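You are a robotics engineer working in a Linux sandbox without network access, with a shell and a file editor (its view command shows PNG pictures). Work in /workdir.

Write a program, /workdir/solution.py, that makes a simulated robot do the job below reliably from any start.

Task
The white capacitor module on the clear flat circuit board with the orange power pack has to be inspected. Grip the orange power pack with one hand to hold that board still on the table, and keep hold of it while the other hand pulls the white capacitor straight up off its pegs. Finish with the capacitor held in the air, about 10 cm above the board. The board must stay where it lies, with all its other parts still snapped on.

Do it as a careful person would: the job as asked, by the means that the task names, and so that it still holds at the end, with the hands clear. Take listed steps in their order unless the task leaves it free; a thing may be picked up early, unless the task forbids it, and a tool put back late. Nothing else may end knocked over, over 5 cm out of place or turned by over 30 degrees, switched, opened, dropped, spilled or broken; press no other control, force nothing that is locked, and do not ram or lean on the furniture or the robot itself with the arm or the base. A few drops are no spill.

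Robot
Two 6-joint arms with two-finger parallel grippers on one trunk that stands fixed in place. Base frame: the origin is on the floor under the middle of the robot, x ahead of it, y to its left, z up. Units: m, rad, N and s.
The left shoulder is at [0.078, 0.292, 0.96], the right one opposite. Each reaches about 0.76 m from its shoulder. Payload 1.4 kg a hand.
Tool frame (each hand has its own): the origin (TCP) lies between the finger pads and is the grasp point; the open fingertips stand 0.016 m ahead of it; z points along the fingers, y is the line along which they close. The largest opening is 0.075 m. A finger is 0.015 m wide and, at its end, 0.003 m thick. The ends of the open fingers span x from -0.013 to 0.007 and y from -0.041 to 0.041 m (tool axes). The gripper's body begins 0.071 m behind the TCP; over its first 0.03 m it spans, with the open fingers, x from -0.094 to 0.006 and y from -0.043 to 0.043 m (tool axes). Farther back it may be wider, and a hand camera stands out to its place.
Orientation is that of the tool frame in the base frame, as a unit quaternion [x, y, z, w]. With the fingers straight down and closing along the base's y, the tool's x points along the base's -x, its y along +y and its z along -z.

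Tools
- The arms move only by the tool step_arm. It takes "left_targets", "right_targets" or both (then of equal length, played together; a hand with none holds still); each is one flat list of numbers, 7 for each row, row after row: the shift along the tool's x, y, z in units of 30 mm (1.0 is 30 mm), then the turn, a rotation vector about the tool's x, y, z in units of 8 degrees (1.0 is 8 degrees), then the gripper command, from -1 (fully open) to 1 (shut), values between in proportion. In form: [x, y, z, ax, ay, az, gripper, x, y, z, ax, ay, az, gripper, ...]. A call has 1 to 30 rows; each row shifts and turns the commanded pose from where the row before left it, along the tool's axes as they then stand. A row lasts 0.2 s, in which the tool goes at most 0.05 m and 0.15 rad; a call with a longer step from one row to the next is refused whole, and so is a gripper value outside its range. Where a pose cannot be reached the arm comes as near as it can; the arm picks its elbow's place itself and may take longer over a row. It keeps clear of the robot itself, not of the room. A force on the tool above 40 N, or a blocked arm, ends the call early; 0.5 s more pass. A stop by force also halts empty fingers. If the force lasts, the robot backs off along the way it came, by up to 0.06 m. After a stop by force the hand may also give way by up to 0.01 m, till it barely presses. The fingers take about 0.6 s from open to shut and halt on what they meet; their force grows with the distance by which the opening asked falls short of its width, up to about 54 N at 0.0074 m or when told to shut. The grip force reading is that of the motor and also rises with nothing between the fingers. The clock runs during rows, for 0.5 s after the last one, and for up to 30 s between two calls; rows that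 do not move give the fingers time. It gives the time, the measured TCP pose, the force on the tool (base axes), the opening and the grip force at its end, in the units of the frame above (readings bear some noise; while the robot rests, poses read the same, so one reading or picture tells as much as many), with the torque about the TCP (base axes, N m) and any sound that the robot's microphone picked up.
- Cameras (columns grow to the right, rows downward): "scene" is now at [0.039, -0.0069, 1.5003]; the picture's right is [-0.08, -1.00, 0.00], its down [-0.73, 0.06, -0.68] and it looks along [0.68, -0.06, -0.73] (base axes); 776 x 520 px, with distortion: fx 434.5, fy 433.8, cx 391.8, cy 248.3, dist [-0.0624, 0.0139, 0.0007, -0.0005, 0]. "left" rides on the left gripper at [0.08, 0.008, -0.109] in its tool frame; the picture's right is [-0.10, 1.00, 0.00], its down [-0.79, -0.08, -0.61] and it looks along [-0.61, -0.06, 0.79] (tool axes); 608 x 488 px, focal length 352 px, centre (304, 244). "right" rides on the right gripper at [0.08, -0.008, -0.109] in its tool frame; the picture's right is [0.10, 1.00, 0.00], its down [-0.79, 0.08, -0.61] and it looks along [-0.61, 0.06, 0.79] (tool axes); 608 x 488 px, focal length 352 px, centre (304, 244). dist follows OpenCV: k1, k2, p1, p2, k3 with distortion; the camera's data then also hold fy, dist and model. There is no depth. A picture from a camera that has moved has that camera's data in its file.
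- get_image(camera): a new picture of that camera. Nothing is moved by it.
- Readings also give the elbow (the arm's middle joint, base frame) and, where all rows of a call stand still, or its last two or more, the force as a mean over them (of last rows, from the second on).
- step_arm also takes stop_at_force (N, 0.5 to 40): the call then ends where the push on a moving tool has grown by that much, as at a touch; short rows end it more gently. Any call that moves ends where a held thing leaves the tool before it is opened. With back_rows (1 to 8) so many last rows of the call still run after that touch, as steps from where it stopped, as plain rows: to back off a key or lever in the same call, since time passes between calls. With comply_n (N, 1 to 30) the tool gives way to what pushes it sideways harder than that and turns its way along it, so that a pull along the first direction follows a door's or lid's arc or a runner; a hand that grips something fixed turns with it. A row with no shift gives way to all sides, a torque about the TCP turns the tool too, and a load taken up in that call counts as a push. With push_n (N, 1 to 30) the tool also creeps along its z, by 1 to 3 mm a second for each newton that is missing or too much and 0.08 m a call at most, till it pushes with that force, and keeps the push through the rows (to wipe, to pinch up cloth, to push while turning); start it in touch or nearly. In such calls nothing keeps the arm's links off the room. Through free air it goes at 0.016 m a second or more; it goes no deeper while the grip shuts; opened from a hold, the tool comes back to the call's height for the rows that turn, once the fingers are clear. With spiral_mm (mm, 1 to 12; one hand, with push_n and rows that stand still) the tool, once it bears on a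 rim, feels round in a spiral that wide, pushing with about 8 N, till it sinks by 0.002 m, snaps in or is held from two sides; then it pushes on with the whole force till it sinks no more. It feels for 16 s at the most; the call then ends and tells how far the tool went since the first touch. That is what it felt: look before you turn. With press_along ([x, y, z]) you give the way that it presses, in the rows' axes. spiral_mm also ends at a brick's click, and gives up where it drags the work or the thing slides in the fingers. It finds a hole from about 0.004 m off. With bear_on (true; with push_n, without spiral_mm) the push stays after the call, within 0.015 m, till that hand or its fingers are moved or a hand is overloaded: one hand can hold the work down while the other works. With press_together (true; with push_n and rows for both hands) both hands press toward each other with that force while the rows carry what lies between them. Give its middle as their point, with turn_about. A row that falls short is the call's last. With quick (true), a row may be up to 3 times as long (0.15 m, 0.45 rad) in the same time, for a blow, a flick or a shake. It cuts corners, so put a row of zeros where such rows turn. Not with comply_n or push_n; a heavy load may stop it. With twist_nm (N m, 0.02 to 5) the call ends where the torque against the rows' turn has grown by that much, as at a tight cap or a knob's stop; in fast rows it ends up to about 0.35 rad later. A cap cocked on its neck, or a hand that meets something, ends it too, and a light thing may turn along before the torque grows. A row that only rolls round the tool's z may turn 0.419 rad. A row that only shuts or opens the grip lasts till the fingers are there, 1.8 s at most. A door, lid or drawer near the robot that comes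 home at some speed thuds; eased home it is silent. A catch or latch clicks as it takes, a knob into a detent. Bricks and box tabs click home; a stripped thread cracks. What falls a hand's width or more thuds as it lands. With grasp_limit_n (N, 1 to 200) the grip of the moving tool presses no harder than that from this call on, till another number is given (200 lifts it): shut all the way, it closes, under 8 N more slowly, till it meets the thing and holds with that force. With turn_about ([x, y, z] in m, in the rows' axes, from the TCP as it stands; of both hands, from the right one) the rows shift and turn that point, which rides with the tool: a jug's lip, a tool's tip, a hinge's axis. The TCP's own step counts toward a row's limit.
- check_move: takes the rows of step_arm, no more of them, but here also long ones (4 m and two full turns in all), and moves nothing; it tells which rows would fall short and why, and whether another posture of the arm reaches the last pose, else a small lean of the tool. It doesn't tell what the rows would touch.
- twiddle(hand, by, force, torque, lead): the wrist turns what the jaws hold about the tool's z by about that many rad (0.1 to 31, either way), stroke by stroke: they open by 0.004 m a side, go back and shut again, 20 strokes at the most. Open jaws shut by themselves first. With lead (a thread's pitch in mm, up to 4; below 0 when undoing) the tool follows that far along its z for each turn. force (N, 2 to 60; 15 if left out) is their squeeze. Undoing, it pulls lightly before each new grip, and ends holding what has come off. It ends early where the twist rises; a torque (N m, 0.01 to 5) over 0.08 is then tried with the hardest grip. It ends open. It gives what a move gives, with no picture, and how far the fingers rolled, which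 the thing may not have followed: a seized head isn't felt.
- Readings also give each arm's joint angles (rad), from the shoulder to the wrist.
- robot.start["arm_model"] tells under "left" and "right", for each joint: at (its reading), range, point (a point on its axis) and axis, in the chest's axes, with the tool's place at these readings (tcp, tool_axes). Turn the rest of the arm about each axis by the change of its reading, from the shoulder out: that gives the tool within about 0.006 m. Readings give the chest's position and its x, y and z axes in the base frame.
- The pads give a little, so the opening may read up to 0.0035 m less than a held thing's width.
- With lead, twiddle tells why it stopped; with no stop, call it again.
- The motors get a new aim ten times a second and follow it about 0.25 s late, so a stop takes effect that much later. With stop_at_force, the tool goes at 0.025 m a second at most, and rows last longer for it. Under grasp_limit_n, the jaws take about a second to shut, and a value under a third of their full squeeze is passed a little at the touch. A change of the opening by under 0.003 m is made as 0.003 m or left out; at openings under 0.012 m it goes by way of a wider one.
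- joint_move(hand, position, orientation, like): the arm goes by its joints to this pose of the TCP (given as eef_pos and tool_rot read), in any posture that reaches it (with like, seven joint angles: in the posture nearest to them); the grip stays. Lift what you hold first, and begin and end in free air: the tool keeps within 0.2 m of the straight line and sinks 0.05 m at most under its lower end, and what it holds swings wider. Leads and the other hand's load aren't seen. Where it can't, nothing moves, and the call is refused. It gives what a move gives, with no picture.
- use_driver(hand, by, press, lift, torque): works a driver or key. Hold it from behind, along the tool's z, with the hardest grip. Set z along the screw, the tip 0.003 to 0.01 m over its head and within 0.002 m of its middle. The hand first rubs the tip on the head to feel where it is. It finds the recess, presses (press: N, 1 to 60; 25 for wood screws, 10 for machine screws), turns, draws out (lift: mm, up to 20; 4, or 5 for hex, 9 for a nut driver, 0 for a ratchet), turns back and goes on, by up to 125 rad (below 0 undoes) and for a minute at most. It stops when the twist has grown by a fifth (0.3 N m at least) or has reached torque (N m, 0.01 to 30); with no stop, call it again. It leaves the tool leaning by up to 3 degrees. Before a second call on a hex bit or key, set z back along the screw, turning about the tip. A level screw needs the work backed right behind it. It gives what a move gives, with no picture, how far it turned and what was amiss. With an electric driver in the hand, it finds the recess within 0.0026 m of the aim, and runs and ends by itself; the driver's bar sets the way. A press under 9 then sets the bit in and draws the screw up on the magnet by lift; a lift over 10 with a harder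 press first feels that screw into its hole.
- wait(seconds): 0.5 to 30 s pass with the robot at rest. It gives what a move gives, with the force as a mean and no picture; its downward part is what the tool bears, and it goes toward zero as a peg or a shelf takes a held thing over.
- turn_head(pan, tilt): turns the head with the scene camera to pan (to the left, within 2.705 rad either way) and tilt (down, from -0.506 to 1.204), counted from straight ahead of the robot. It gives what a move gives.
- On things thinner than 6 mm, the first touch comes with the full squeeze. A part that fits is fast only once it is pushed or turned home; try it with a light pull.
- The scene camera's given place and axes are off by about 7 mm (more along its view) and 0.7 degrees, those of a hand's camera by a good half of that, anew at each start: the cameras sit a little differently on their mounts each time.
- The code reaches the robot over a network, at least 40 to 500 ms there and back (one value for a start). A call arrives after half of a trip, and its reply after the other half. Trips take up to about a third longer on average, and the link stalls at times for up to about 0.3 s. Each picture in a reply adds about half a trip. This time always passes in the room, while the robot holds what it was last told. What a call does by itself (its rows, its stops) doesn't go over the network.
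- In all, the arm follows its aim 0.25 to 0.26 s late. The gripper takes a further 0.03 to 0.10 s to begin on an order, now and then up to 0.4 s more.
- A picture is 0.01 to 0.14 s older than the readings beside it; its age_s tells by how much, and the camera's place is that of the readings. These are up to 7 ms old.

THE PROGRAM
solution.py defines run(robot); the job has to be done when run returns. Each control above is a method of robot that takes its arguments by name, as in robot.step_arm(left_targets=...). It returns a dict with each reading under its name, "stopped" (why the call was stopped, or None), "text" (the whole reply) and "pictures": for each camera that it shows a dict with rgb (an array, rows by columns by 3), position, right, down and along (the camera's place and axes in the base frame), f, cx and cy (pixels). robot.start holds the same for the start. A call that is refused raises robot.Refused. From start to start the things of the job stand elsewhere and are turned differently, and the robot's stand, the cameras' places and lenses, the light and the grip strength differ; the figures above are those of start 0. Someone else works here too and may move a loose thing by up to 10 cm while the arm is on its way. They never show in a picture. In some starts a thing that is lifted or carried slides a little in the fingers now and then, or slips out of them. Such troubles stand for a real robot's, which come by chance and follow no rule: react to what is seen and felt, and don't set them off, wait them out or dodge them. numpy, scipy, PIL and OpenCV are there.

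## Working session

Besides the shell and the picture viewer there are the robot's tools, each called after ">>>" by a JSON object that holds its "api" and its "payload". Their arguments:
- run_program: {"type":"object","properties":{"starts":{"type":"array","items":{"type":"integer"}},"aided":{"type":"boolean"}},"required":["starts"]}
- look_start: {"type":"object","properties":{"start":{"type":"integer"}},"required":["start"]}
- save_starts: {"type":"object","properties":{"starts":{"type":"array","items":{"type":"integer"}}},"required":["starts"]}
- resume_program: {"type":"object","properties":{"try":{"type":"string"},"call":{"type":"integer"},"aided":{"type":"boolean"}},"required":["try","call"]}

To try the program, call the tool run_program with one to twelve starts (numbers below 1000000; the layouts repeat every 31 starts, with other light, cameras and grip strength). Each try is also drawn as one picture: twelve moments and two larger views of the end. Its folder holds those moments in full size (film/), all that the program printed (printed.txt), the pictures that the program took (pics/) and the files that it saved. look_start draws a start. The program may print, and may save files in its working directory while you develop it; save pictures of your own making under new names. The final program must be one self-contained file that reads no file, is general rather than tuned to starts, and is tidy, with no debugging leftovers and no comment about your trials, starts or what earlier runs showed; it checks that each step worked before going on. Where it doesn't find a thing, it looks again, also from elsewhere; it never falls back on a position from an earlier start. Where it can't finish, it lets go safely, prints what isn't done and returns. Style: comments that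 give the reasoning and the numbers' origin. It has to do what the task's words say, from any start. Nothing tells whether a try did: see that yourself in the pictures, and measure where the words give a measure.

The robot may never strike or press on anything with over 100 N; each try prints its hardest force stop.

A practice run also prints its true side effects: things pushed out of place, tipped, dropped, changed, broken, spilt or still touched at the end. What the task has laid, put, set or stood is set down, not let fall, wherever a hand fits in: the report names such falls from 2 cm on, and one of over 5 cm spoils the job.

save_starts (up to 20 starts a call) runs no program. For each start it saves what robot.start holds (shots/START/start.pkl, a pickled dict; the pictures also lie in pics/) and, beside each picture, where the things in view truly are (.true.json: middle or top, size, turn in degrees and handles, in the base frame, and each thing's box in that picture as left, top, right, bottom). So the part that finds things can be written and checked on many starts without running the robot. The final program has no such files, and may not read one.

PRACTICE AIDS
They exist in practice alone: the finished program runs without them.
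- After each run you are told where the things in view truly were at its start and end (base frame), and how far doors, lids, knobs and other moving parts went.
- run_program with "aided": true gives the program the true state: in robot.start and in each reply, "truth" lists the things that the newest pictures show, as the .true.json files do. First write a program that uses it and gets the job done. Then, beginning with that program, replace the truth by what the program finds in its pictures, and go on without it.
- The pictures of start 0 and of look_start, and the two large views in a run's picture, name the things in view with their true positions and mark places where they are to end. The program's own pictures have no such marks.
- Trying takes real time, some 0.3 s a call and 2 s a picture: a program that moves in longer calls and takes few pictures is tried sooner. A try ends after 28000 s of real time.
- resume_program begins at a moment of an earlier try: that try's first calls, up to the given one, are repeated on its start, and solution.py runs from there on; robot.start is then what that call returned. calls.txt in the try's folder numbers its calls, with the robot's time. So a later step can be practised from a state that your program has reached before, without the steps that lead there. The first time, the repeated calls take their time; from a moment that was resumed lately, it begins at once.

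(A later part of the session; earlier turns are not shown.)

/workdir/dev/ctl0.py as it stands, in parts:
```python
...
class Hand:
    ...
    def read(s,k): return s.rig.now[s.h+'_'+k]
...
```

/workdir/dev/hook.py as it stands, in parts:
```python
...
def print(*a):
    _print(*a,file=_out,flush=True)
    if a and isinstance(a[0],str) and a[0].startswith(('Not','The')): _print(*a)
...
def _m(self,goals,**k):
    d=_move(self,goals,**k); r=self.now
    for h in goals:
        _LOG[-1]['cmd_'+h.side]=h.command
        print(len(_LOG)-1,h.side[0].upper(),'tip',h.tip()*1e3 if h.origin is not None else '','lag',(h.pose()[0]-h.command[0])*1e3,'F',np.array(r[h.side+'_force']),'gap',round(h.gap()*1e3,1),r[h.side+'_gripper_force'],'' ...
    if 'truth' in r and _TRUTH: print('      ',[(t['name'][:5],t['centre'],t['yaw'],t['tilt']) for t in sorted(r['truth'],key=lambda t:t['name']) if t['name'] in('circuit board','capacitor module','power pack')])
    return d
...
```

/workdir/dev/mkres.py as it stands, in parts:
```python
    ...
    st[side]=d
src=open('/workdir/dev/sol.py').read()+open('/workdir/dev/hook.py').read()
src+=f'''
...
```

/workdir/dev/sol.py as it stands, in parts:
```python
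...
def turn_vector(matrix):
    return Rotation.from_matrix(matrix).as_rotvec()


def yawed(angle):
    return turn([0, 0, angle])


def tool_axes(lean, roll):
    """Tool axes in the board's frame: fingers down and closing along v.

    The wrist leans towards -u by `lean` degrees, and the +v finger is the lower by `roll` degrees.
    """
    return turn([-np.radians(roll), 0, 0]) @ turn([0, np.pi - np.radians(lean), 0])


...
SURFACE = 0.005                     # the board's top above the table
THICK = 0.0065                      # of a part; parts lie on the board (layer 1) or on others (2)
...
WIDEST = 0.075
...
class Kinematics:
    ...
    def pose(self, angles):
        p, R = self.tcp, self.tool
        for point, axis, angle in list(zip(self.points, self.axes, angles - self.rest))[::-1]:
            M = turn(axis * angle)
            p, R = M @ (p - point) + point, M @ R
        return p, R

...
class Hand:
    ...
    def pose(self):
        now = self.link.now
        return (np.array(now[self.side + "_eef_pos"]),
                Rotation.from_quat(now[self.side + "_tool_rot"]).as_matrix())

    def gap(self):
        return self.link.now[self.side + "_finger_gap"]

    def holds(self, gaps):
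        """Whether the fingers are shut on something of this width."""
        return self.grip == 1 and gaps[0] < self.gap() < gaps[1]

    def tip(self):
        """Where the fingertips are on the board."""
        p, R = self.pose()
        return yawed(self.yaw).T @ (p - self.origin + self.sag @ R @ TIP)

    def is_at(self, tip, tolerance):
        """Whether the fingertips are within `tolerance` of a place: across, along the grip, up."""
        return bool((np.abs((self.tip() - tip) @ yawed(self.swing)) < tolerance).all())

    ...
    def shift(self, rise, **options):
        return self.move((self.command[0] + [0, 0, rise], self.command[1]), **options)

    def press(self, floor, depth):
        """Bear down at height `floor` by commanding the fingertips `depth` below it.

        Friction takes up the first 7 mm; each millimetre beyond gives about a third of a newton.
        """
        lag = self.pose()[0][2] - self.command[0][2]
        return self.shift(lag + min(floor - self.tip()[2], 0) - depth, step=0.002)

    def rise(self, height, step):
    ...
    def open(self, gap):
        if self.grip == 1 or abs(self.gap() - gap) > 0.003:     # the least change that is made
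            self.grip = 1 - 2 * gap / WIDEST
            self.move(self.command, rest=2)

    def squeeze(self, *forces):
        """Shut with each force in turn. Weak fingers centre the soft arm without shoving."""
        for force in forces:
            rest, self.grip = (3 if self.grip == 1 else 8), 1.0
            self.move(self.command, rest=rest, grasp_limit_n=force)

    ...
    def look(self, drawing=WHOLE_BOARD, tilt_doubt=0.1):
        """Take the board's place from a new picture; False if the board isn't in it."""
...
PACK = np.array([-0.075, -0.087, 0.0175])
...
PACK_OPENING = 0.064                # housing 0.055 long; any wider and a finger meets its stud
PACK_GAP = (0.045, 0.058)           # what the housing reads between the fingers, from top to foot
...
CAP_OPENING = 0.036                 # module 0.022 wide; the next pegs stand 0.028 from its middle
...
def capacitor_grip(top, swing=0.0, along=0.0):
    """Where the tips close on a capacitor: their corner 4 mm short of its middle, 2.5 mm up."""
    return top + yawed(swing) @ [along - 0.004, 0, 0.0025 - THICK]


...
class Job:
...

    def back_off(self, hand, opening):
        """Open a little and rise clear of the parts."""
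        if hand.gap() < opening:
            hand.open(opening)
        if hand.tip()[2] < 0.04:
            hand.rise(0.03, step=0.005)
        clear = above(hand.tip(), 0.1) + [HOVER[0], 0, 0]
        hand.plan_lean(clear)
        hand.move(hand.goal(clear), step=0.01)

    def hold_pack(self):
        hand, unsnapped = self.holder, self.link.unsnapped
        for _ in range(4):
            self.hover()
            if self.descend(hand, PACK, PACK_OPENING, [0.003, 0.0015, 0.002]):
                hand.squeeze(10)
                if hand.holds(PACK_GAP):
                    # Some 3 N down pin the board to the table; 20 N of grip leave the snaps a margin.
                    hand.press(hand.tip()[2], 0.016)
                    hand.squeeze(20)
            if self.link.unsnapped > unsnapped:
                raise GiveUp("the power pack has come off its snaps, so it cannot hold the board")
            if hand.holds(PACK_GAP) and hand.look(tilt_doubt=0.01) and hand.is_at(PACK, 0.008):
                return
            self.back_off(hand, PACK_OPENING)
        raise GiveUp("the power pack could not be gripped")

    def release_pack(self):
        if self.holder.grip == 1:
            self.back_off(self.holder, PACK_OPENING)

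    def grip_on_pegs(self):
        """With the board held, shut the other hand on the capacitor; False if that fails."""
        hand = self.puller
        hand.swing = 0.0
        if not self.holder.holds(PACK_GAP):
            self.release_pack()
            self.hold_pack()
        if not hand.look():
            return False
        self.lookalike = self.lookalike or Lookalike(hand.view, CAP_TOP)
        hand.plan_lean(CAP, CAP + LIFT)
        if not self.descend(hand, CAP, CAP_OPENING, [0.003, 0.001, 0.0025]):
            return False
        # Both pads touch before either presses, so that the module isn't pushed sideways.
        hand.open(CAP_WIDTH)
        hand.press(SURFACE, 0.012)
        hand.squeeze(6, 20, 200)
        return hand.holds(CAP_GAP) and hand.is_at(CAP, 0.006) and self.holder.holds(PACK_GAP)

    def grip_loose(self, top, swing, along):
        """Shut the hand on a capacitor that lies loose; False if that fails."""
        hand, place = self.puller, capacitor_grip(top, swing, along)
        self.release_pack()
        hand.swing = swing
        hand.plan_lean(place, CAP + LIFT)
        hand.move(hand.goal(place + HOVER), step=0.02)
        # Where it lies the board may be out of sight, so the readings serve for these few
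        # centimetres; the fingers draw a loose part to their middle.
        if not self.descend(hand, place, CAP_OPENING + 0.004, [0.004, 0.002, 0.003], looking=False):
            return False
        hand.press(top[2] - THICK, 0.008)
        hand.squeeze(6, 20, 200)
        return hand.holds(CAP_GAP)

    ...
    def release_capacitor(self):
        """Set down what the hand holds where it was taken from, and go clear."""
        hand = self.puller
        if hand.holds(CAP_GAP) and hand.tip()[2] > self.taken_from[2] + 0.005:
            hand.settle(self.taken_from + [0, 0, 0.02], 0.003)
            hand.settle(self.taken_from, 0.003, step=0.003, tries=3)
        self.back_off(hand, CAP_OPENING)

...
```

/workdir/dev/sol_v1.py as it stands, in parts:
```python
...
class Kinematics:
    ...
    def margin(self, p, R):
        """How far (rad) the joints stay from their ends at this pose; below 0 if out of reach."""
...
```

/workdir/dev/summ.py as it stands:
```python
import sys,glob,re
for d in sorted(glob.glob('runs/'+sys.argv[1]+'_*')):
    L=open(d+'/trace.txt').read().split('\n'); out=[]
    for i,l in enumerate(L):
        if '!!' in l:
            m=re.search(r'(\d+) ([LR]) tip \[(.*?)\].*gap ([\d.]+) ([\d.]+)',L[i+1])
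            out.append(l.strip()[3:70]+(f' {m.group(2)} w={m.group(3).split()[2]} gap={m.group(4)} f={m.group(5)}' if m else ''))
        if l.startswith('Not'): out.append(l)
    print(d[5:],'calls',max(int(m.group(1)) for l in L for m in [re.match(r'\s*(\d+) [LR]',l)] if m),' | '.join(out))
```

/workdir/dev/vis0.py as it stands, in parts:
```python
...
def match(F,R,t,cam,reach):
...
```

```bash
cd /workdir && cat > dev/pk.py <<'E'
import sys,glob,re
for d in sorted(glob.glob('runs/'+sys.argv[1]+'_*')):
    rows=[]; lean=None; out=[]
    for l in open(d+'/trace.txt'):
        m=re.match(r'\s+lean right (\d+)',l)
        if m and not out: lean=m.group(1)
        m=re.match(r'(\d+) R tip \[(.*?)\] lag \[(.*?)\].*gap ([\d.]+) ([\d.]+)',l)
        if m:
            row=(int(m.group(1)),' '.join(m.group(2).split()),m.group(3).split()[2],float(m.group(4)),float(m.group(5)))
            if rows and row[4]>3 and rows[-1][4]<=3: out.append('%d (%s) lag%s'%rows[-1][:3])
            if row[4]>3 or (rows and rows[-1][4]>3): out.append('(%s) g%.1f'%(row[1],row[3]))
            rows.append(row)
        m=re.match(r'\s+\d+ R look (\w+) \[\((\d+), ([\d.]+)\).*tip \[(.*?)\]',l)
        if m and rows[-1][4]>3: out.append('look %s/%s (%s)'%(m.group(2),m.group(3),' '.join(m.group(4).split())))
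    print(d[9:],'lean',lean,*out)
E
python3 dev/pk.py 030;  cut -c1-170 runs/030_start62/trace.txt | sed -n 12,52p
```

```text
start60 lean 14 14 (-75.3 -86.9 17.2) lag2.5 (-75.6 -87.5 18.5) g48.9 (-75.5 -87.9 17.7) g48.9 (-75.4 -88.1 17.7) g48.7 look 19/0.41 (-75.9 -87.5 17.9) (-72.3 -88.3 15.6) g63.8
start61 lean 14 20 (-75.9 -87.3 16.9) lag-3.6 (-75.7 -87.5 17.3) g53.2 (-75.8 -87.8 16.2) g52.9 (-75.8 -87.7 16.2) g52.7 look 17/0.37 (-76.9 -86.5 16.1) (-74.2 -86.3 14.) g63.7
start62 lean 14 16 (-74.7 -87.2 16.6) lag5.7 (-74.9 -87.1 16.2) g52.5 (-74.9 -86.7 15.8) g52.5 (-74.9 -86.8 15.8) g52.5 look 17/0.37 (-75.1 -86.3 15.6) (-73.5 -86.8 12.8) g63.6
start63 lean 20 16 (-75. -87.8 18.1) lag1. (-74.2 -86.9 18.3) g48.6 (-74.3 -86.9 17.4) g48.6 (-74.5 -87.2 17.3) g48.3 look 15/0.33 (-74.6 -87.7 18.7) (-75.7 -87.9 11.7) g64.5
start64 lean 18 13 (-74.7 -88.2 17.8) lag8.9 (-75.5 -87.7 13.9) g54.5 (-75.8 -87.2 13.7) g54.5 (-75.8 -87.5 13.6) g54.3 look 14/0.3 (-75.6 -87.2 13.4) (-73.5 -86.6 12.3) g64.4
start84 lean 28 16 (-73.5 -87.9 17.3) lag8.5 (-73.6 -87.7 13.9) g54.5 (-73.8 -87.8 13.5) g54.5 (-73.8 -88. 13.5) g54.3 look 18/0.39 (-74.8 -88.4 12.) (-73.2 -88.4 10.7) g64.2
   9 L look True [(36, 0.9)] cal [  80.     5.8 -106. ] tip [-27.3  86.1  94.6] o [543.1  50.8 799.3] yaw 22.7 sag [ 4.   0.4 -0. ]
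   lean right 14
   lean left 16
10 R tip [-76.2 -87.8  58.3] lag [-0.9 -1.2  3.3] F [-6.5 -4.6 -0.9] gap 75.1 0.1  t 16.2
   11 R look True [(29, 0.63)] cal [  79.9  -11.5 -111.8] tip [-76.7 -90.3  57.6] o [544.9  50.3 800.6] yaw 17.1 sag [-1.2  1.5  0. ]
12 R tip [-75.1 -89.7  58.1] lag [ 0.1 -0.1  3.3] F [-5.1 -4.5 -1.4] gap 64.0 0.0  t 18.4
13 R tip [-75.1 -87.3  30.7] lag [ 0.1 -0.4  1.9] F [ 1.9  1.5 -0.2] gap 64.0 0.0  t 20.6
   14 R look True [(17, 0.37), (20, 0.43), (18, 0.39), (19, 0.41)] cal [  79.9  -11.5 -111.8] tip [-75.4 -87.3  30.2] o [544.7  50.3 800.8] yaw 17.2 sag [-1.3  1.6  0. ]
15 R tip [-73.9 -87.3  22.5] lag [ 0.8 -0.5  6.6] F [0.3 0.3 1.2] gap 64.0 0.1  t 24.7
16 R tip [-74.7 -87.2  16.6] lag [ 1.  -0.6  5.7] F [ 0.3 -0.2  1.7] gap 64.0 0.1  t 26.3
17 R tip [-74.9 -87.1  16.2] lag [ 0.8 -0.6  5.3] F [-0.9 -0.9  2.1] gap 52.5 14.0  t 29.5
18 R tip [-74.9 -86.7  15.8] lag [ 0.7 -0.2 15.6] F [2.5 0.5 5.8] gap 52.5 13.8  t 31.4
19 R tip [-74.9 -86.8  15.8] lag [ 0.7 -0.3 15.6] F [2.3 0.7 4.3] gap 52.5 16.3  t 33.0
   20 R look True [(17, 0.37), (17, 0.37), (15, 0.33), (17, 0.37)] cal [  79.9  -11.5 -111.8] tip [-75.1 -86.3  15.6] o [544.3  49.9 800.4] yaw 17.3 sag [-1.4  1.5  0. ]
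   21 L look True [(25, 0.62)] cal [  80.     5.8 -106. ] tip [-27.8  84.8  94.7] o [543.1  51.5 799.3] yaw 22.6 sag [ 4.4  0.3 -0. ]
   lean left 16
22 L tip [-4.8 97.1 62.4] lag [-0.6 -1.2  7.4] F [ 0.  -0.2  1.7] gap 75.1 0.1  t 38.1
   23 L look True [(22, 0.76)] cal [  80.     5.8 -106. ] tip [-8.  96.9 61. ] o [545.9  53.  800.2] yaw 22.9 sag [ 4.3  0.3 -0. ]
24 L tip [-7.5 96.6 61.2] lag [-0.5 -1.2  7.1] F [ 1.1 -0.2  1.2] gap 35.9 0.1  t 40.5
25 L tip [-3.4 96.9 32.2] lag [ 0.4 -2.   7.3] F [0.3 0.5 1.7] gap 35.9 0.1  t 42.7
   26 L look True [(14, 0.64)] cal [  80.     5.8 -106. ] tip [-3.  96.8 31.1] o [545.6  53.1 801. ] yaw 23.1 sag [ 4.1  0.4 -0. ]
27 L tip [-3.5 96.9  8.4] lag [ 1.  -2.8  7.9] F [-0.7  0.1  1.1] gap 35.9 0.0  t 45.5
28 L tip [-4.7 98.9  4.6] lag [ 0.1 -2.3  5. ] F [ 1.7 -0.1  1.7] gap 35.9 0.2  t 46.7
29 L tip [-4.7 98.8  4.5] lag [-0.5 -2.   2.9] F [0.2 0.  1. ] gap 35.9 0.0  t 48.1
30 L tip [-4.5 98.7  4.9] lag [-0.9 -1.7  1.2] F [ 3.4 -1.7 -0.6] gap 35.9 0.0  t 49.4
31 L tip [-5.  98.2  4.7] lag [-1.6 -2.  -0.9] F [ 2.5 -0.8 -0.1] gap 35.9 0.0  t 50.6
32 L tip [-4.8 98.5  4.7] lag [-2.2 -1.8 -2.8] F [-0.1  0.1  0. ] gap 35.9 0.0  t 51.9
33 L tip [-4.8 98.5  5. ] lag [-2.8 -1.7 -4.5] F [ 4.6 -1.4 -1.2] gap 35.9 0.0  t 53.3
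34 L tip [-4.7 98.5  5.1] lag [-3.3 -1.5 -6.2] F [ 0.6 -0.5 -1.1] gap 35.9 0.0  t 54.4
35 L tip [-4.4 97.5  5.4] lag [-2.7 -2.3 -5.9] F [ 2.3 -0.7  0.3] gap 22.2 1.5  t 56.0
   !! 36 ['heard: pop']
36 L tip [-3.8 97.7  4. ] lag [-2.4 -1.9 11. ] F [ 3.  -2.3  5.9] gap 22.2 1.6  t 58.9
37 L tip [-3.9 97.7  4. ] lag [-2.5 -1.9 11. ] F [-0.1  0.4  4.8] gap 22.2 4.1  t 61.9
38 L tip [-3.8 97.9  4. ] lag [-2.5 -1.7 11. ] F [0.6 0.  4.8] gap 21.5 17.8  t 63.5
39 L tip [-3.8 97.9  4. ] lag [-2.5 -1.7 11. ] F [-0.1 -0.3  4. ] gap 21.1 52.3  t 65.6
40 L tip [-6.1 97.7  9. ] lag [ 0.6  0.6 -6. ] F [ 1.5 -1.2 -2.6] gap 21.1 51.6  t 67.8
41 L tip [-8.7 99.5 25.2] lag [-2.3  1.2 -9.8] F [ 0.2  0.4 -1.9] gap 21.1 52.1  t 69.9
   42 L look True [(14, 0.74)] cal [  80.     5.8 -106. ] tip [ -8.7 101.2  24.5] o [545.1  51.1 801.5] yaw 22.9 sag [ 3.7  0.9 -0. ]
43 L tip [ -1.5  95.8 111.9] lag [-0.1  0.2 -3.1] F [-1.   1.  -1.1] gap 21.1 51.8  t 74.0
44 L tip [ -4.1  97.7 104.2] lag [-0.3 -0.  -3.9] F [ 4.3 -1.1  0.9] gap 21.1 52.1  t 75.7
   45 L look True [(27, 0.84)] cal [  80.     5.8 -106. ] tip [ -4.3  97.8 104.2] o [544.8  50.8 801. ] yaw 22.8 sag [ 4.   0.7 -0. ]
```

```bash
cd /workdir && python3 - <<'E'
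import re,glob
import collections
st=collections.defaultdict(list)
for f in sorted(glob.glob('runs/0[123]*_start*/trace.txt')):
    if f[5:8] not in('014','015','025','030'): continue
    for l in open(f):
        m=re.match(r'\s+\d+ ([LR]) look (\w+) (\[.*?\]) cal.*tip \[(.*?)\]',l)
        if m:
            fits=eval(m.group(3)); w=float(m.group(4).split()[2]); b=max(fits)
            k=(m.group(1),'hi' if w>75 else 'mid' if w>45 else 'low' if w>21 else 'grip')
            st[k].append((b[0],b[1],m.group(2),f[5:16]))
for k,v in sorted(st.items()):
    print(k,len(v),'fails',sum(x[2]=='False' for x in v),'min count',sorted(x[0] for x in v)[:6],'min share',sorted(x[1] for x in v)[:6])
E
```

```text
('L', 'grip') 5 fails 0 min count [13, 13, 13, 14, 14] min share [0.65, 0.68, 0.68, 0.7, 0.7]
('L', 'hi') 118 fails 0 min count [20, 20, 20, 22, 22, 23] min share [0.62, 0.68, 0.7, 0.71, 0.73, 0.81]
('L', 'low') 65 fails 0 min count [12, 13, 13, 13, 13, 13] min share [0.58, 0.58, 0.59, 0.59, 0.59, 0.59]
('L', 'mid') 36 fails 0 min count [18, 19, 19, 19, 19, 19] min share [0.75, 0.76, 0.76, 0.77, 0.79, 0.79]
('R', 'grip') 6 fails 0 min count [14, 15, 17, 17, 19, 19] min share [0.3, 0.33, 0.37, 0.37, 0.41, 0.41]
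('R', 'hi') 42 fails 0 min count [28, 32, 33, 33, 34, 34] min share [0.6, 0.68, 0.7, 0.7, 0.72, 0.72]
('R', 'low') 35 fails 0 min count [18, 20, 20, 20, 20, 20] min share [0.39, 0.43, 0.43, 0.43, 0.43, 0.43]
('R', 'mid') 35 fails 0 min count [26, 27, 27, 29, 29, 29] min share [0.55, 0.57, 0.57, 0.62, 0.62, 0.62]
```

```bash
cd /workdir && python3 - <<'E'
s=open('dev/sol.py').read()
def rep(a,b):
    global s
    assert s.count(a)==1,(s.count(a),a)
    s=s.replace(a,b)
rep('''    def press(self, floor, depth):
        """Bear down at height `floor` by commanding the fingertips `depth` below it.

        Friction takes up the first 7 mm; each millimetre beyond gives about a third of a newton.
        """
        lag = self.pose()[0][2] - self.command[0][2]
        return self.shift(lag + min(floor - self.tip()[2], 0) - depth, step=0.002)
''','''    def bear(self, depth, floor=np.inf):
        """Command the fingertips `depth` below where they are, or below `floor` if that is lower.

        Friction takes up the first 7 mm; each millimetre beyond presses with a third of a newton.
        """
        lag = self.pose()[0][2] - self.command[0][2]
        return self.shift(lag + min(floor - self.tip()[2], 0) - depth, step=0.002)
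''')
rep('''    def back_off(self, hand, opening):
        """Open a little and rise clear of the parts."""
        if hand.gap() < opening:
            hand.open(opening)
''','''    def back_off(self, hand):
        """Open a little and rise clear of the parts."""
        if hand.grip == 1:
            hand.bear(0.003)                    # or the hand would drop as it opens
            hand.open(min(hand.gap() + 0.008, WIDEST))
''')
rep('''                hand.squeeze(10)
                if hand.holds(PACK_GAP):
                    # Some 3 N down pin the board to the table; 20 N of grip leave the snaps a margin.
                    hand.press(hand.tip()[2], 0.016)
                    hand.squeeze(20)
''','''                hand.bear(0.004)                # or the jaws' stir would let the arm sink further
                hand.squeeze(10)
                if hand.holds(PACK_GAP):
                    # 3 N downwards pin the board to the table; a light grip spares the snaps.
                    hand.bear(0.016)
                    hand.squeeze(15)
''')
rep('''            if hand.holds(PACK_GAP) and hand.look(tilt_doubt=0.01) and hand.is_at(PACK, 0.008):
                return
            self.back_off(hand, PACK_OPENING)
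''','''            if hand.holds(PACK_GAP) and hand.is_at(PACK, 0.008):
                return
            self.back_off(hand)
''')
rep('''            self.back_off(self.holder, PACK_OPENING)

    def grip_on''','''            self.back_off(self.holder)

    def grip_on''')
rep("hand.press(SURFACE, 0.012)","hand.bear(0.012, SURFACE)")
rep("hand.press(top[2] - THICK, 0.008)","hand.bear(0.008, top[2] - THICK)")
rep("self.back_off(hand, CAP_OPENING)","self.back_off(hand)")
rep("self.back_off(self.holder, PACK_OPENING)","self.back_off(self.holder)")
rep("4 mm short of its middle, 2.5 mm up","4 mm short of its middle, 1.5 mm up")
rep("0.0025 - THICK","0.0015 - THICK")
rep("[0.003, 0.001, 0.0025]","[0.003, 0.001, 0.003]")
open('dev/sol.py','w').write(s)
s=open('dev/hook.py').read()
rep("'lag',(h.pose()[0]-h.command[0])*1e3,","'lag',(h.pose()[0]-h.command[0])*1e3,'rot',_rot(h),")
s+='''
def _rot(h):
    if h.origin is None or h.lean is None: return ''
    return np.degrees(turn_vector(yawed(h.yaw+h.swing).T@h.sag@h.pose()[1]@tool_axes(h.lean,h.roll).T))
'''
open('dev/hook.py','w').write(s)
s=open('dev/pk.py').read()
s=s.replace(r"lag \[(.*?)\].*gap",r"lag \[(.*?)\] rot \[(.*?)\].*gap").replace("float(m.group(4)),float(m.group(5)))","float(m.group(5)),float(m.group(6)),m.group(4).split()[0])")
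s=s.replace("out.append('%d (%s) lag%s'%rows[-1][:3])","out.append('%d (%s) lag%s'%rows[-1][:3]+' r'+rows[-1][5])").replace("'(%s) g%.1f'%(row[1],row[3])","'(%s) g%.1f r%s'%(row[1],row[3],row[5])")
open('dev/pk.py','w').write(s)
E
cat dev/sol.py dev/hook.py > solution.py && python3 -c "import solution" && echo ok
```

```text
ok
```

>>> {"api": "run_program", "payload": {"starts": [73,76,81,82,65,66]}}

```text
start 73: the program ran to its end; ended at 65 s after 40 calls; force stops 0; side effects: none; picture: runs/031_start73/film.png
truly, at the start (base frame, m): power pack middle [0.508, -0.016, 0.816], turned 20.0 degrees; capacitor module middle [0.506, 0.192, 0.81], turned 20.0 degrees; tapped resistor middle [0.509, 0.104, 0.81], turned 20.0 degrees; upper medium link middle [0.552, 0.149, 0.817], turned 20.0 degrees; short link middle [0.556, 0.18, 0.81], turned 20.0 degrees; short link middle [0.548, 0.118, 0.81], turned 20.0 degrees; short link middle [0.523, 0.064, 0.817], turned 20.0 degrees; circuit board middle [0.54, 0.1, 0.804], turned 20.0 degrees; jack plug middle [0.491, 0.0, 0.835], turned 20.0 degrees; lower medium link middle [0.528, 0.051, 0.81], turned 20.0 degrees; tapped resistor middle [0.588, 0.132, 0.81], turned 20.0 degrees; short link middle [0.524, 0.02, 0.81], turned 20.0 degrees; lead middle [0.488, -0.035, 0.843]; short link middle [0.602, 0.093, 0.817], turned 20.0 degrees; tapped resistor middle [0.59, 0.044, 0.81], turned 20.0 degrees; short link middle [0.595, 0.031, 0.817], turned 20.0 degrees
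truly, at the end (base frame, m): power pack middle [0.509, -0.017, 0.816], turned 20.0 degrees; capacitor module middle [0.509, 0.191, 0.913], turned 20.0 degrees; lead middle [0.489, -0.036, 0.843]; jack plug middle [0.492, 0.0, 0.835], turned 20.0 degrees; main switch middle [0.555, -0.029, 0.824], slid to 0.0 (shut 0.0, open 0.006); short link middle [0.525, 0.019, 0.81], turned 20.0 degrees; slide switch module middle [0.558, -0.028, 0.817], turned 20.0 degrees; lower medium link middle [0.529, 0.051, 0.81], turned 20.0 degrees; upper medium link middle [0.552, 0.149, 0.817], turned 20.0 degrees; short link middle [0.524, 0.064, 0.817], turned 20.0 degrees; short link middle [0.556, 0.18, 0.81], turned 20.0 degrees; short link middle [0.549, 0.118, 0.81], turned 20.0 degrees; tapped resistor middle [0.509, 0.103, 0.81], turned 20.0 degrees; short link middle [0.596, 0.03, 0.817], turned 20.0 degrees; tapped resistor middle [0.588, 0.132, 0.81], turned 20.0 degrees; tapped resistor middle [0.591, 0.044, 0.81], turned 20.0 degrees
truly, parts that move: main switch slides from 0 (shut) to 6 (open) mm: 0 at the start, 0 to 0 on the way, 0 at the end
The capacitor is held 10 cm above the board.

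start 76: the program ran to its end; ended at 64 s after 41 calls; force stops 0; side effects: none; picture: runs/031_start76/film.png
truly, at the start (base frame, m): power pack middle [0.508, -0.116, 0.816], turned 20.0 degrees; capacitor module middle [0.506, 0.092, 0.81], turned 20.0 degrees; lead middle [0.488, -0.135, 0.843]; jack plug middle [0.491, -0.1, 0.835], turned 20.0 degrees; tapped resistor middle [0.509, 0.004, 0.81], turned 20.0 degrees; short link middle [0.524, -0.08, 0.81], turned 20.0 degrees; upper medium link middle [0.552, 0.049, 0.817], turned 20.0 degrees; main switch middle [0.554, -0.129, 0.824], slid to 0.0 (shut 0.0, open 0.006); short link middle [0.556, 0.08, 0.81], turned 20.0 degrees; short link middle [0.523, -0.036, 0.817], turned 20.0 degrees; lower medium link middle [0.528, -0.049, 0.81], turned 20.0 degrees; slide switch module middle [0.557, -0.128, 0.817], turned 20.0 degrees; short link middle [0.548, 0.018, 0.81], turned 20.0 degrees; circuit board middle [0.54, 0.0, 0.804], turned 20.0 degrees; tapped resistor middle [0.588, 0.032, 0.81], turned 20.0 degrees; short link middle [0.595, -0.069, 0.817], turned 20.0 degrees
truly, at the end (base frame, m): power pack middle [0.509, -0.116, 0.816], turned 20.0 degrees; capacitor module middle [0.508, 0.094, 0.911], turned 20.0 degrees; lead middle [0.488, -0.134, 0.843]; jack plug middle [0.491, -0.099, 0.835], turned 20.0 degrees; main switch middle [0.554, -0.128, 0.824], slid to 0.0 (shut 0.0, open 0.006); short link middle [0.525, -0.079, 0.81], turned 20.0 degrees; slide switch module middle [0.557, -0.127, 0.817], turned 20.0 degrees; upper medium link middle [0.552, 0.05, 0.817], turned 20.0 degrees; short link middle [0.556, 0.081, 0.81], turned 20.0 degrees; lower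 medium link middle [0.528, -0.048, 0.81], turned 20.0 degrees; short link middle [0.524, -0.035, 0.817], turned 20.0 degrees; short link middle [0.549, 0.019, 0.81], turned 20.0 degrees; tapped resistor middle [0.509, 0.004, 0.81], turned 20.0 degrees; short link middle [0.595, -0.069, 0.817], turned 20.0 degrees; tapped resistor middle [0.588, 0.033, 0.81], turned 20.0 degrees; circuit board middle [0.54, 0.001, 0.804], turned 20.0 degrees
truly, parts that move: main switch slides from 0 (shut) to 6 (open) mm: 0 at the start, 0 to 0 on the way, 0 at the end
The capacitor is held 10 cm above the board.

start 81: the program ran to its end; ended at 74 s after 45 calls; force stops 0; side effects: none; picture: runs/031_start81/film.png
truly, at the start (base frame, m): power pack middle [0.508, -0.016, 0.816], turned 20.0 degrees; capacitor module middle [0.506, 0.192, 0.81], turned 20.0 degrees; lead middle [0.488, -0.035, 0.843]; jack plug middle [0.491, 0.0, 0.835], turned 20.0 degrees; tapped resistor middle [0.509, 0.104, 0.81], turned 20.0 degrees; main switch middle [0.554, -0.029, 0.824], slid to 0.0 (shut 0.0, open 0.006); short link middle [0.524, 0.02, 0.81], turned 20.0 degrees; slide switch module middle [0.557, -0.028, 0.817], turned 20.0 degrees; short link middle [0.523, 0.064, 0.817], turned 20.0 degrees; upper medium link middle [0.552, 0.149, 0.817], turned 20.0 degrees; lower medium link middle [0.528, 0.051, 0.81], turned 20.0 degrees; short link middle [0.548, 0.118, 0.81], turned 20.0 degrees; circuit board middle [0.54, 0.1, 0.804], turned 20.0 degrees; short link middle [0.556, 0.18, 0.81], turned 20.0 degrees; tapped resistor middle [0.588, 0.132, 0.81], turned 20.0 degrees; short link middle [0.595, 0.031, 0.817], turned 20.0 degrees
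truly, at the end (base frame, m): power pack middle [0.51, -0.018, 0.816], turned 20.0 degrees; capacitor module middle [0.51, 0.191, 0.912], turned 20.0 degrees; lead middle [0.489, -0.037, 0.843]; jack plug middle [0.492, -0.001, 0.835], turned 20.0 degrees; short link middle [0.526, 0.018, 0.81], turned 20.0 degrees; main switch middle [0.555, -0.03, 0.824], slid to 0.0 (shut 0.0, open 0.006); slide switch module middle [0.558, -0.029, 0.817], turned 20.0 degrees; upper medium link middle [0.552, 0.148, 0.817], turned 20.0 degrees; short link middle [0.556, 0.179, 0.81], turned 20.0 degrees; lower medium link middle [0.529, 0.05, 0.81], turned 20.0 degrees; short link middle [0.524, 0.063, 0.817], turned 20.0 degrees; short link middle [0.549, 0.117, 0.81], turned 20.0 degrees; tapped resistor middle [0.51, 0.102, 0.81], turned 20.0 degrees; short link middle [0.596, 0.03, 0.817], turned 20.0 degrees; tapped resistor middle [0.588, 0.131, 0.81], turned 20.0 degrees; circuit board middle [0.541, 0.099, 0.804], turned 20.0 degrees
truly, parts that move: main switch slides from 0 (shut) to 6 (open) mm: 0 at the start, 0 to 0 on the way, 0 at the end
The capacitor is held 10 cm above the board.

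start 82: the program ran to its end; ended at 70 s after 43 calls; force stops 0; side effects: none; picture: runs/031_start82/film.png
truly, at the start (base frame, m): power pack middle [0.558, -0.016, 0.816], turned 20.0 degrees; capacitor module middle [0.556, 0.192, 0.81], turned 20.0 degrees; tapped resistor middle [0.559, 0.104, 0.81], turned 20.0 degrees; jack plug middle [0.541, 0.0, 0.835], turned 20.0 degrees; short link middle [0.573, 0.064, 0.817], turned 20.0 degrees; upper medium link middle [0.602, 0.149, 0.817], turned 20.0 degrees; lead middle [0.538, -0.035, 0.843]; short link middle [0.606, 0.18, 0.81], turned 20.0 degrees; short link middle [0.598, 0.118, 0.81], turned 20.0 degrees; circuit board middle [0.59, 0.1, 0.804], turned 20.0 degrees; lower medium link middle [0.578, 0.051, 0.81], turned 20.0 degrees; short link middle [0.574, 0.02, 0.81], turned 20.0 degrees; tapped resistor middle [0.638, 0.132, 0.81], turned 20.0 degrees; short link middle [0.652, 0.093, 0.817], turned 20.0 degrees; main switch middle [0.604, -0.029, 0.824], slid to 0.0 (shut 0.0, open 0.006); slide switch module middle [0.607, -0.028, 0.817], turned 20.0 degrees
truly, at the end (base frame, m): power pack middle [0.559, -0.015, 0.816], turned 20.0 degrees; capacitor module middle [0.559, 0.192, 0.915], turned 20.0 degrees; lead middle [0.538, -0.034, 0.843]; jack plug middle [0.541, 0.001, 0.835], turned 20.0 degrees; main switch middle [0.605, -0.028, 0.824], slid to 0.0 (shut 0.0, open 0.006); short link middle [0.575, 0.021, 0.81], turned 20.0 degrees; slide switch module middle [0.607, -0.027, 0.817], turned 20.0 degrees; lower medium link middle [0.579, 0.052, 0.81], turned 20.0 degrees; short link middle [0.574, 0.065, 0.817], turned 20.0 degrees; upper medium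 link middle [0.602, 0.15, 0.817], turned 20.0 degrees; short link middle [0.606, 0.181, 0.81], turned 20.0 degrees; short link middle [0.599, 0.119, 0.81], turned 20.0 degrees; tapped resistor middle [0.559, 0.105, 0.81], turned 20.0 degrees; short link middle [0.646, 0.032, 0.817], turned 20.0 degrees; tapped resistor middle [0.638, 0.133, 0.81], turned 20.0 degrees; tapped resistor middle [0.641, 0.045, 0.81], turned 20.0 degrees
truly, parts that move: main switch slides from 0 (shut) to 6 (open) mm: 0 at the start, 0 to 0 on the way, 0 at the end
The capacitor is held 10 cm above the board.

start 65: the program ran to its end; ended at 71 s after 40 calls; force stops 0; side effects: none; picture: runs/031_start65/film.png
truly, at the start (base frame, m): power pack middle [0.508, -0.066, 0.816], turned 20.0 degrees; capacitor module middle [0.506, 0.142, 0.81], turned 20.0 degrees; lead middle [0.488, -0.085, 0.843]; jack plug middle [0.491, -0.05, 0.835], turned 20.0 degrees; tapped resistor middle [0.509, 0.054, 0.81], turned 20.0 degrees; short link middle [0.524, -0.03, 0.81], turned 20.0 degrees; main switch middle [0.554, -0.079, 0.824], slid to 0.0 (shut 0.0, open 0.006); slide switch module middle [0.557, -0.078, 0.817], turned 20.0 degrees; short link middle [0.523, 0.014, 0.817], turned 20.0 degrees; upper medium link middle [0.552, 0.099, 0.817], turned 20.0 degrees; lower medium link middle [0.528, 0.001, 0.81], turned 20.0 degrees; short link middle [0.556, 0.13, 0.81], turned 20.0 degrees; short link middle [0.548, 0.068, 0.81], turned 20.0 degrees; circuit board middle [0.54, 0.05, 0.804], turned 20.0 degrees; tapped resistor middle [0.588, 0.082, 0.81], turned 20.0 degrees; short link middle [0.595, -0.019, 0.817], turned 20.0 degrees
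truly, at the end (base frame, m): power pack middle [0.509, -0.066, 0.816], turned 20.0 degrees; capacitor module middle [0.509, 0.143, 0.915], turned 20.0 degrees; lead middle [0.488, -0.085, 0.843]; jack plug middle [0.491, -0.05, 0.835], turned 20.0 degrees; main switch middle [0.555, -0.079, 0.824], slid to 0.0 (shut 0.0, open 0.006); short link middle [0.525, -0.03, 0.81], turned 20.0 degrees; slide switch module middle [0.557, -0.078, 0.817], turned 20.0 degrees; upper medium link middle [0.553, 0.099, 0.817], turned 20.0 degrees; lower medium link middle [0.529, 0.001, 0.81], turned 20.0 degrees; short link middle [0.524, 0.014, 0.817], turned 20.0 degrees; short link middle [0.556, 0.13, 0.81], turned 20.0 degrees; short link middle [0.549, 0.068, 0.81], turned 20.0 degrees; tapped resistor middle [0.509, 0.054, 0.81], turned 20.0 degrees; short link middle [0.596, -0.019, 0.817], turned 20.0 degrees; tapped resistor middle [0.588, 0.082, 0.81], turned 20.0 degrees; tapped resistor middle [0.591, -0.006, 0.81], turned 20.0 degrees
truly, parts that move: main switch slides from 0 (shut) to 6 (open) mm: 0 at the start, 0 to 0 on the way, 0 at the end
The capacitor is held 10 cm above the board.

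start 66: the program ran to its end; ended at 68 s after 41 calls; force stops 0; side effects: none; picture: runs/031_start66/film.png
truly, at the start (base frame, m): power pack middle [0.508, -0.116, 0.816], turned 20.0 degrees; capacitor module middle [0.506, 0.092, 0.81], turned 20.0 degrees; lead middle [0.488, -0.135, 0.843]; jack plug middle [0.491, -0.1, 0.835], turned 20.0 degrees; tapped resistor middle [0.509, 0.004, 0.81], turned 20.0 degrees; short link middle [0.556, 0.08, 0.81], turned 20.0 degrees; upper medium link middle [0.552, 0.049, 0.817], turned 20.0 degrees; short link middle [0.524, -0.08, 0.81], turned 20.0 degrees; main switch middle [0.554, -0.129, 0.824], slid to 0.0 (shut 0.0, open 0.006); short link middle [0.548, 0.018, 0.81], turned 20.0 degrees; short link middle [0.523, -0.036, 0.817], turned 20.0 degrees; lower medium link middle [0.528, -0.049, 0.81], turned 20.0 degrees; slide switch module middle [0.557, -0.128, 0.817], turned 20.0 degrees; circuit board middle [0.54, 0.0, 0.804], turned 20.0 degrees; tapped resistor middle [0.588, 0.032, 0.81], turned 20.0 degrees; short link middle [0.595, -0.069, 0.817], turned 20.0 degrees
truly, at the end (base frame, m): power pack middle [0.509, -0.116, 0.816], turned 20.0 degrees; capacitor module middle [0.506, 0.093, 0.911], turned 20.0 degrees; lead middle [0.488, -0.134, 0.843]; jack plug middle [0.491, -0.099, 0.835], turned 20.0 degrees; main switch middle [0.554, -0.128, 0.824], slid to 0.0 (shut 0.0, open 0.006); short link middle [0.525, -0.079, 0.81], turned 20.0 degrees; slide switch module middle [0.557, -0.127, 0.817], turned 20.0 degrees; upper medium link middle [0.553, 0.05, 0.817], turned 20.0 degrees; short link middle [0.556, 0.081, 0.81], turned 20.0 degrees; lower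 medium link middle [0.529, -0.048, 0.81], turned 20.0 degrees; short link middle [0.524, -0.035, 0.817], turned 20.0 degrees; short link middle [0.549, 0.019, 0.81], turned 20.0 degrees; tapped resistor middle [0.51, 0.004, 0.81], turned 20.0 degrees; short link middle [0.596, -0.069, 0.817], turned 20.0 degrees; tapped resistor middle [0.588, 0.033, 0.81], turned 20.0 degrees; circuit board middle [0.541, 0.001, 0.804], turned 20.0 degrees
truly, parts that move: main switch slides from 0 (shut) to 6 (open) mm: 0 at the start, 0 to 0 on the way, 0 at the end
The capacitor is held 10 cm above the board.
```

```bash
cd /workdir && python3 dev/summ.py 031; python3 dev/pk.py 031; for s in 82 65; do cut -c1-170 runs/031_start$s/trace.txt | grep -E " L |!!" | tail -15; done
```

```text
031_start65 calls 40 25 ['heard: pop'] L w=5.7 gap=22.4 f=1.6
031_start66 calls 41 30 ['heard: pop'] L w=10.3 gap=21.1 f=48.1
031_start73 calls 40 30 ['heard: pop'] L w=11.1 gap=21.1 f=55.2
031_start76 calls 41 25 ['heard: pop'] L w=5.4 gap=22.2 f=1.5
031_start81 calls 45 36 ['heard: pop'] L w=27.7 gap=21.3 f=52.6
031_start82 calls 43 33 ['heard: pop'] L w=11.4 gap=21.2 f=53.1
start65 lean 14 14 (-76.3 -87.9 17.7) lag3.3 r-0. (-77.4 -88.7 17.5) g49.6 r0. (-77.4 -88.5 16.7) g49.6 r0.1 (-77.3 -88.6 16.7) g49.6 r0.1 (-77. -88.5 17.2) g49.6 r-0. (-76.9 -89. 18.1) g57.4 r0.1
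start66 lean 14 14 (-74.8 -86.2 17.5) lag4. r0.2 (-76.7 -87.6 17.5) g49.3 r-0.3 (-76.7 -87.2 16.8) g49.3 r-0.4 (-76.7 -87.2 16.9) g49.3 r-0.4 (-76.1 -87.3 17.7) g49.3 r-0.5 (-75.7 -87.4 18.3) g57.2 r-0.4
start73 lean 22 14 (-75.6 -87.2 15.6) lag4.1 r0. (-75.7 -87.1 15.5) g53.8 r0.2 (-75.7 -86.9 15.) g53.8 r0.2 (-75.7 -86.9 15.) g53.8 r0.2 (-75.1 -87. 15.4) g53.8 r0.2 (-75.4 -86.7 16.2) g61.6 r0.2
start76 lean 14 14 (-74.7 -87. 19.4) lag4.1 r0. (-75.9 -87.4 19.5) g47.7 r0.1 (-75.7 -87.1 18.6) g47.7 r0.1 (-75.7 -87.1 18.6) g47.7 r-0. (-75.2 -87.5 19.4) g47.7 r-0. (-75.2 -87.1 19.5) g55.9 r-0.1
start81 lean 20 19 (-74.4 -86.8 16.9) lag3. r0.2 (-76.3 -87. 12.2) g55.0 r0.1 (-76.1 -87.3 11.) g55.0 r-0. (-76.1 -87.3 11.) g55.0 r-0. (-75.8 -87.1 11.5) g55.0 r-0.1 (-75.5 -87.1 11.9) g63.0 r-0.1
start82 lean 32 17 (-75.9 -86.5 16.4) lag4.3 r-0.3 (-75.2 -87. 14.6) g54.3 r-0.3 (-75. -87.6 13.8) g54.3 r-0.3 (-74.9 -87.6 13.8) g54.3 r-0.4 (-73.9 -87.7 14.6) g54.3 r-0.5 (-74.1 -87.8 14.6) g62.3 r-0.5
25 L tip [-0.  96.7 36.2] lag [ 2.4 -0.7  9.2] rot [-0.3 -0.7  0. ] F [ 0.2 -0.3  1.1] gap 36.0 0.0  t 40.4
   26 L look True [(17, 0.81)] cal [  74.1    6.9 -101.2] tip [-0.1 97.2 35.8] o [593.7 103.7 796.2] yaw 20.8 sag [ 0.1 -1.6  0. ]
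27 L tip [-4.  98.9  6. ] lag [ 2.3 -0.   8.7] rot [0.2 0.5 0.1] F [-0.5 -0.4  1.1] gap 36.0 0.1  t 43.6
28 L tip [-3.7 97.7  5.4] lag [ 2.9 -0.9  8.1] rot [-0.2  0.3  0. ] F [ 1.7 -1.4  2.1] gap 22.4 1.7  t 45.1
29 L tip [-3.7 97.7  5.2] lag [ 2.9 -0.9 12.2] rot [-0.2  0.3  0. ] F [ 4.5 -2.5  3.2] gap 22.4 1.8  t 46.4
30 L tip [-3.7 97.5  5.1] lag [ 2.9 -1.1 12.1] rot [-0.3  0.1 -0.1] F [ 3.2 -1.   4.3] gap 22.0 4.4  t 49.1
31 L tip [-3.5 97.8  5. ] lag [ 3.  -0.8 12. ] rot [-0.2  0.1 -0. ] F [-1.4  0.2  3.2] gap 21.5 19.3  t 50.6
32 L tip [-3.4 97.9  5. ] lag [ 3.1 -0.6 12. ] rot [-0.2  0.1 -0. ] F [-1.6  1.2  3.4] gap 21.2 53.2  t 52.2
   !! 33 ['heard: pop']
33 L tip [-2.2 96.3 11.4] lag [-1.6 -0.4 -5.6] rot [-0.6 -0.4 -0.1] F [ 4.8 -1.1  0.1] gap 21.2 53.1  t 54.3
34 L tip [-4.1 98.3 27.2] lag [-3.9  0.7 -9.8] rot [-0.3  0.1 -0.1] F [ 1.5 -0.8 -2. ] gap 21.2 53.0  t 56.4
   35 L look True [(12, 0.63)] cal [  74.1    6.9 -101.2] tip [-3.6 98.5 26. ] o [593.4 102.8 797. ] yaw 20.9 sag [-0.  -1.6  0. ]
36 L tip [ -2.   96.6 108.8] lag [-2.2 -0.5 -6.2] rot [-0.1  0.2 -0.2] F [-2.1  1.  -1.2] gap 21.2 53.4  t 59.4
   37 L look True [(24, 0.96)] cal [  74.1    6.9 -101.2] tip [ -1.7  96.7 108.9] o [592.5 102.4 796.8] yaw 20.7 sag [ 0.2 -1.8  0. ]
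   38 L look True [(24, 0.96)] cal [  74.1    6.9 -101.2] tip [ -1.8  96.5 109. ] o [592.6 102.5 796.7] yaw 20.6 sag [ 0.2 -1.9  0. ]
22 L tip [-2.2 96.3 35.8] lag [ 1.3 -1.4  7.4] rot [-0.2 -0.5 -0. ] F [ 1.8 -1.6  1.9] gap 36.1 0.1  t 37.1
   23 L look True [(17, 0.81)] cal [ 72.2   8.5 -98.1] tip [-1.9 96.8 36. ] o [541.8  50.  800.6] yaw 19.9 sag [2.  1.2 0. ]
24 L tip [-2.4 97.1  6.5] lag [ 3.  -1.6  7.6] rot [-0.   0.3 -0.1] F [0.2 0.5 1.9] gap 36.1 0.0  t 40.1
   !! 25 ['heard: pop']
25 L tip [-2.  98.3  5.7] lag [ 2.9 -0.4  6.8] rot [-0.   0.3 -0.1] F [ 2.9 -1.5  2.5] gap 22.4 1.6  t 46.2
26 L tip [-2.  98.3  5.2] lag [ 2.9 -0.4 12.2] rot [-0.1  0.2 -0.1] F [ 2.9 -2.2  5.3] gap 22.4 1.6  t 47.5
27 L tip [-1.9 98.2  5.1] lag [ 3.1 -0.4 12.1] rot [-0.   0.3 -0.1] F [-3.   0.5  3.6] gap 22.1 5.0  t 50.2
28 L tip [-1.8 98.3  5.2] lag [ 3.1 -0.3 12.2] rot [-0.1  0.2 -0.1] F [ 3.2 -1.5  4.8] gap 21.6 18.2  t 51.7
29 L tip [-1.8 98.6  5.1] lag [ 3.  -0.  12.1] rot [-0.1  0.2 -0.1] F [-3.   0.1  4.8] gap 21.3 50.4  t 53.2
30 L tip [ 0.2 96.4 12.9] lag [-0.5 -1.3 -4.3] rot [-0.5 -0.2 -0.2] F [ 6.1 -1.6 -0.3] gap 21.3 50.1  t 55.3
31 L tip [-1.6 99.2 27.4] lag [-3.   0.6 -9.8] rot [-0.   0.3 -0.1] F [ 0.2 -0.7 -1.8] gap 21.3 50.7  t 57.4
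   32 L look True [(14, 0.74)] cal [ 72.2   8.5 -98.1] tip [-1.9 99.2 25.9] o [542.5  49.9 802.1] yaw 20.1 sag [1.7 1.3 0. ]
33 L tip [ -0.5  98.4 108.7] lag [-1.6  0.8 -6.1] rot [-0.3 -0.1 -0.3] F [-1.6  2.1 -1.7] gap 21.3 50.5  t 60.4
   34 L look True [(20, 0.74)] cal [ 72.2   8.5 -98.1] tip [  0.6  98.7 108.6] o [541.9  49.1 802. ] yaw 19.9 sag [1.7 1.  0. ]
   35 L look True [(20, 0.74)] cal [ 72.2   8.5 -98.1] tip [  0.4  98.7 108.6] o [542.   49.1 802. ] yaw 19.9 sag [1.7 0.9 0. ]
```

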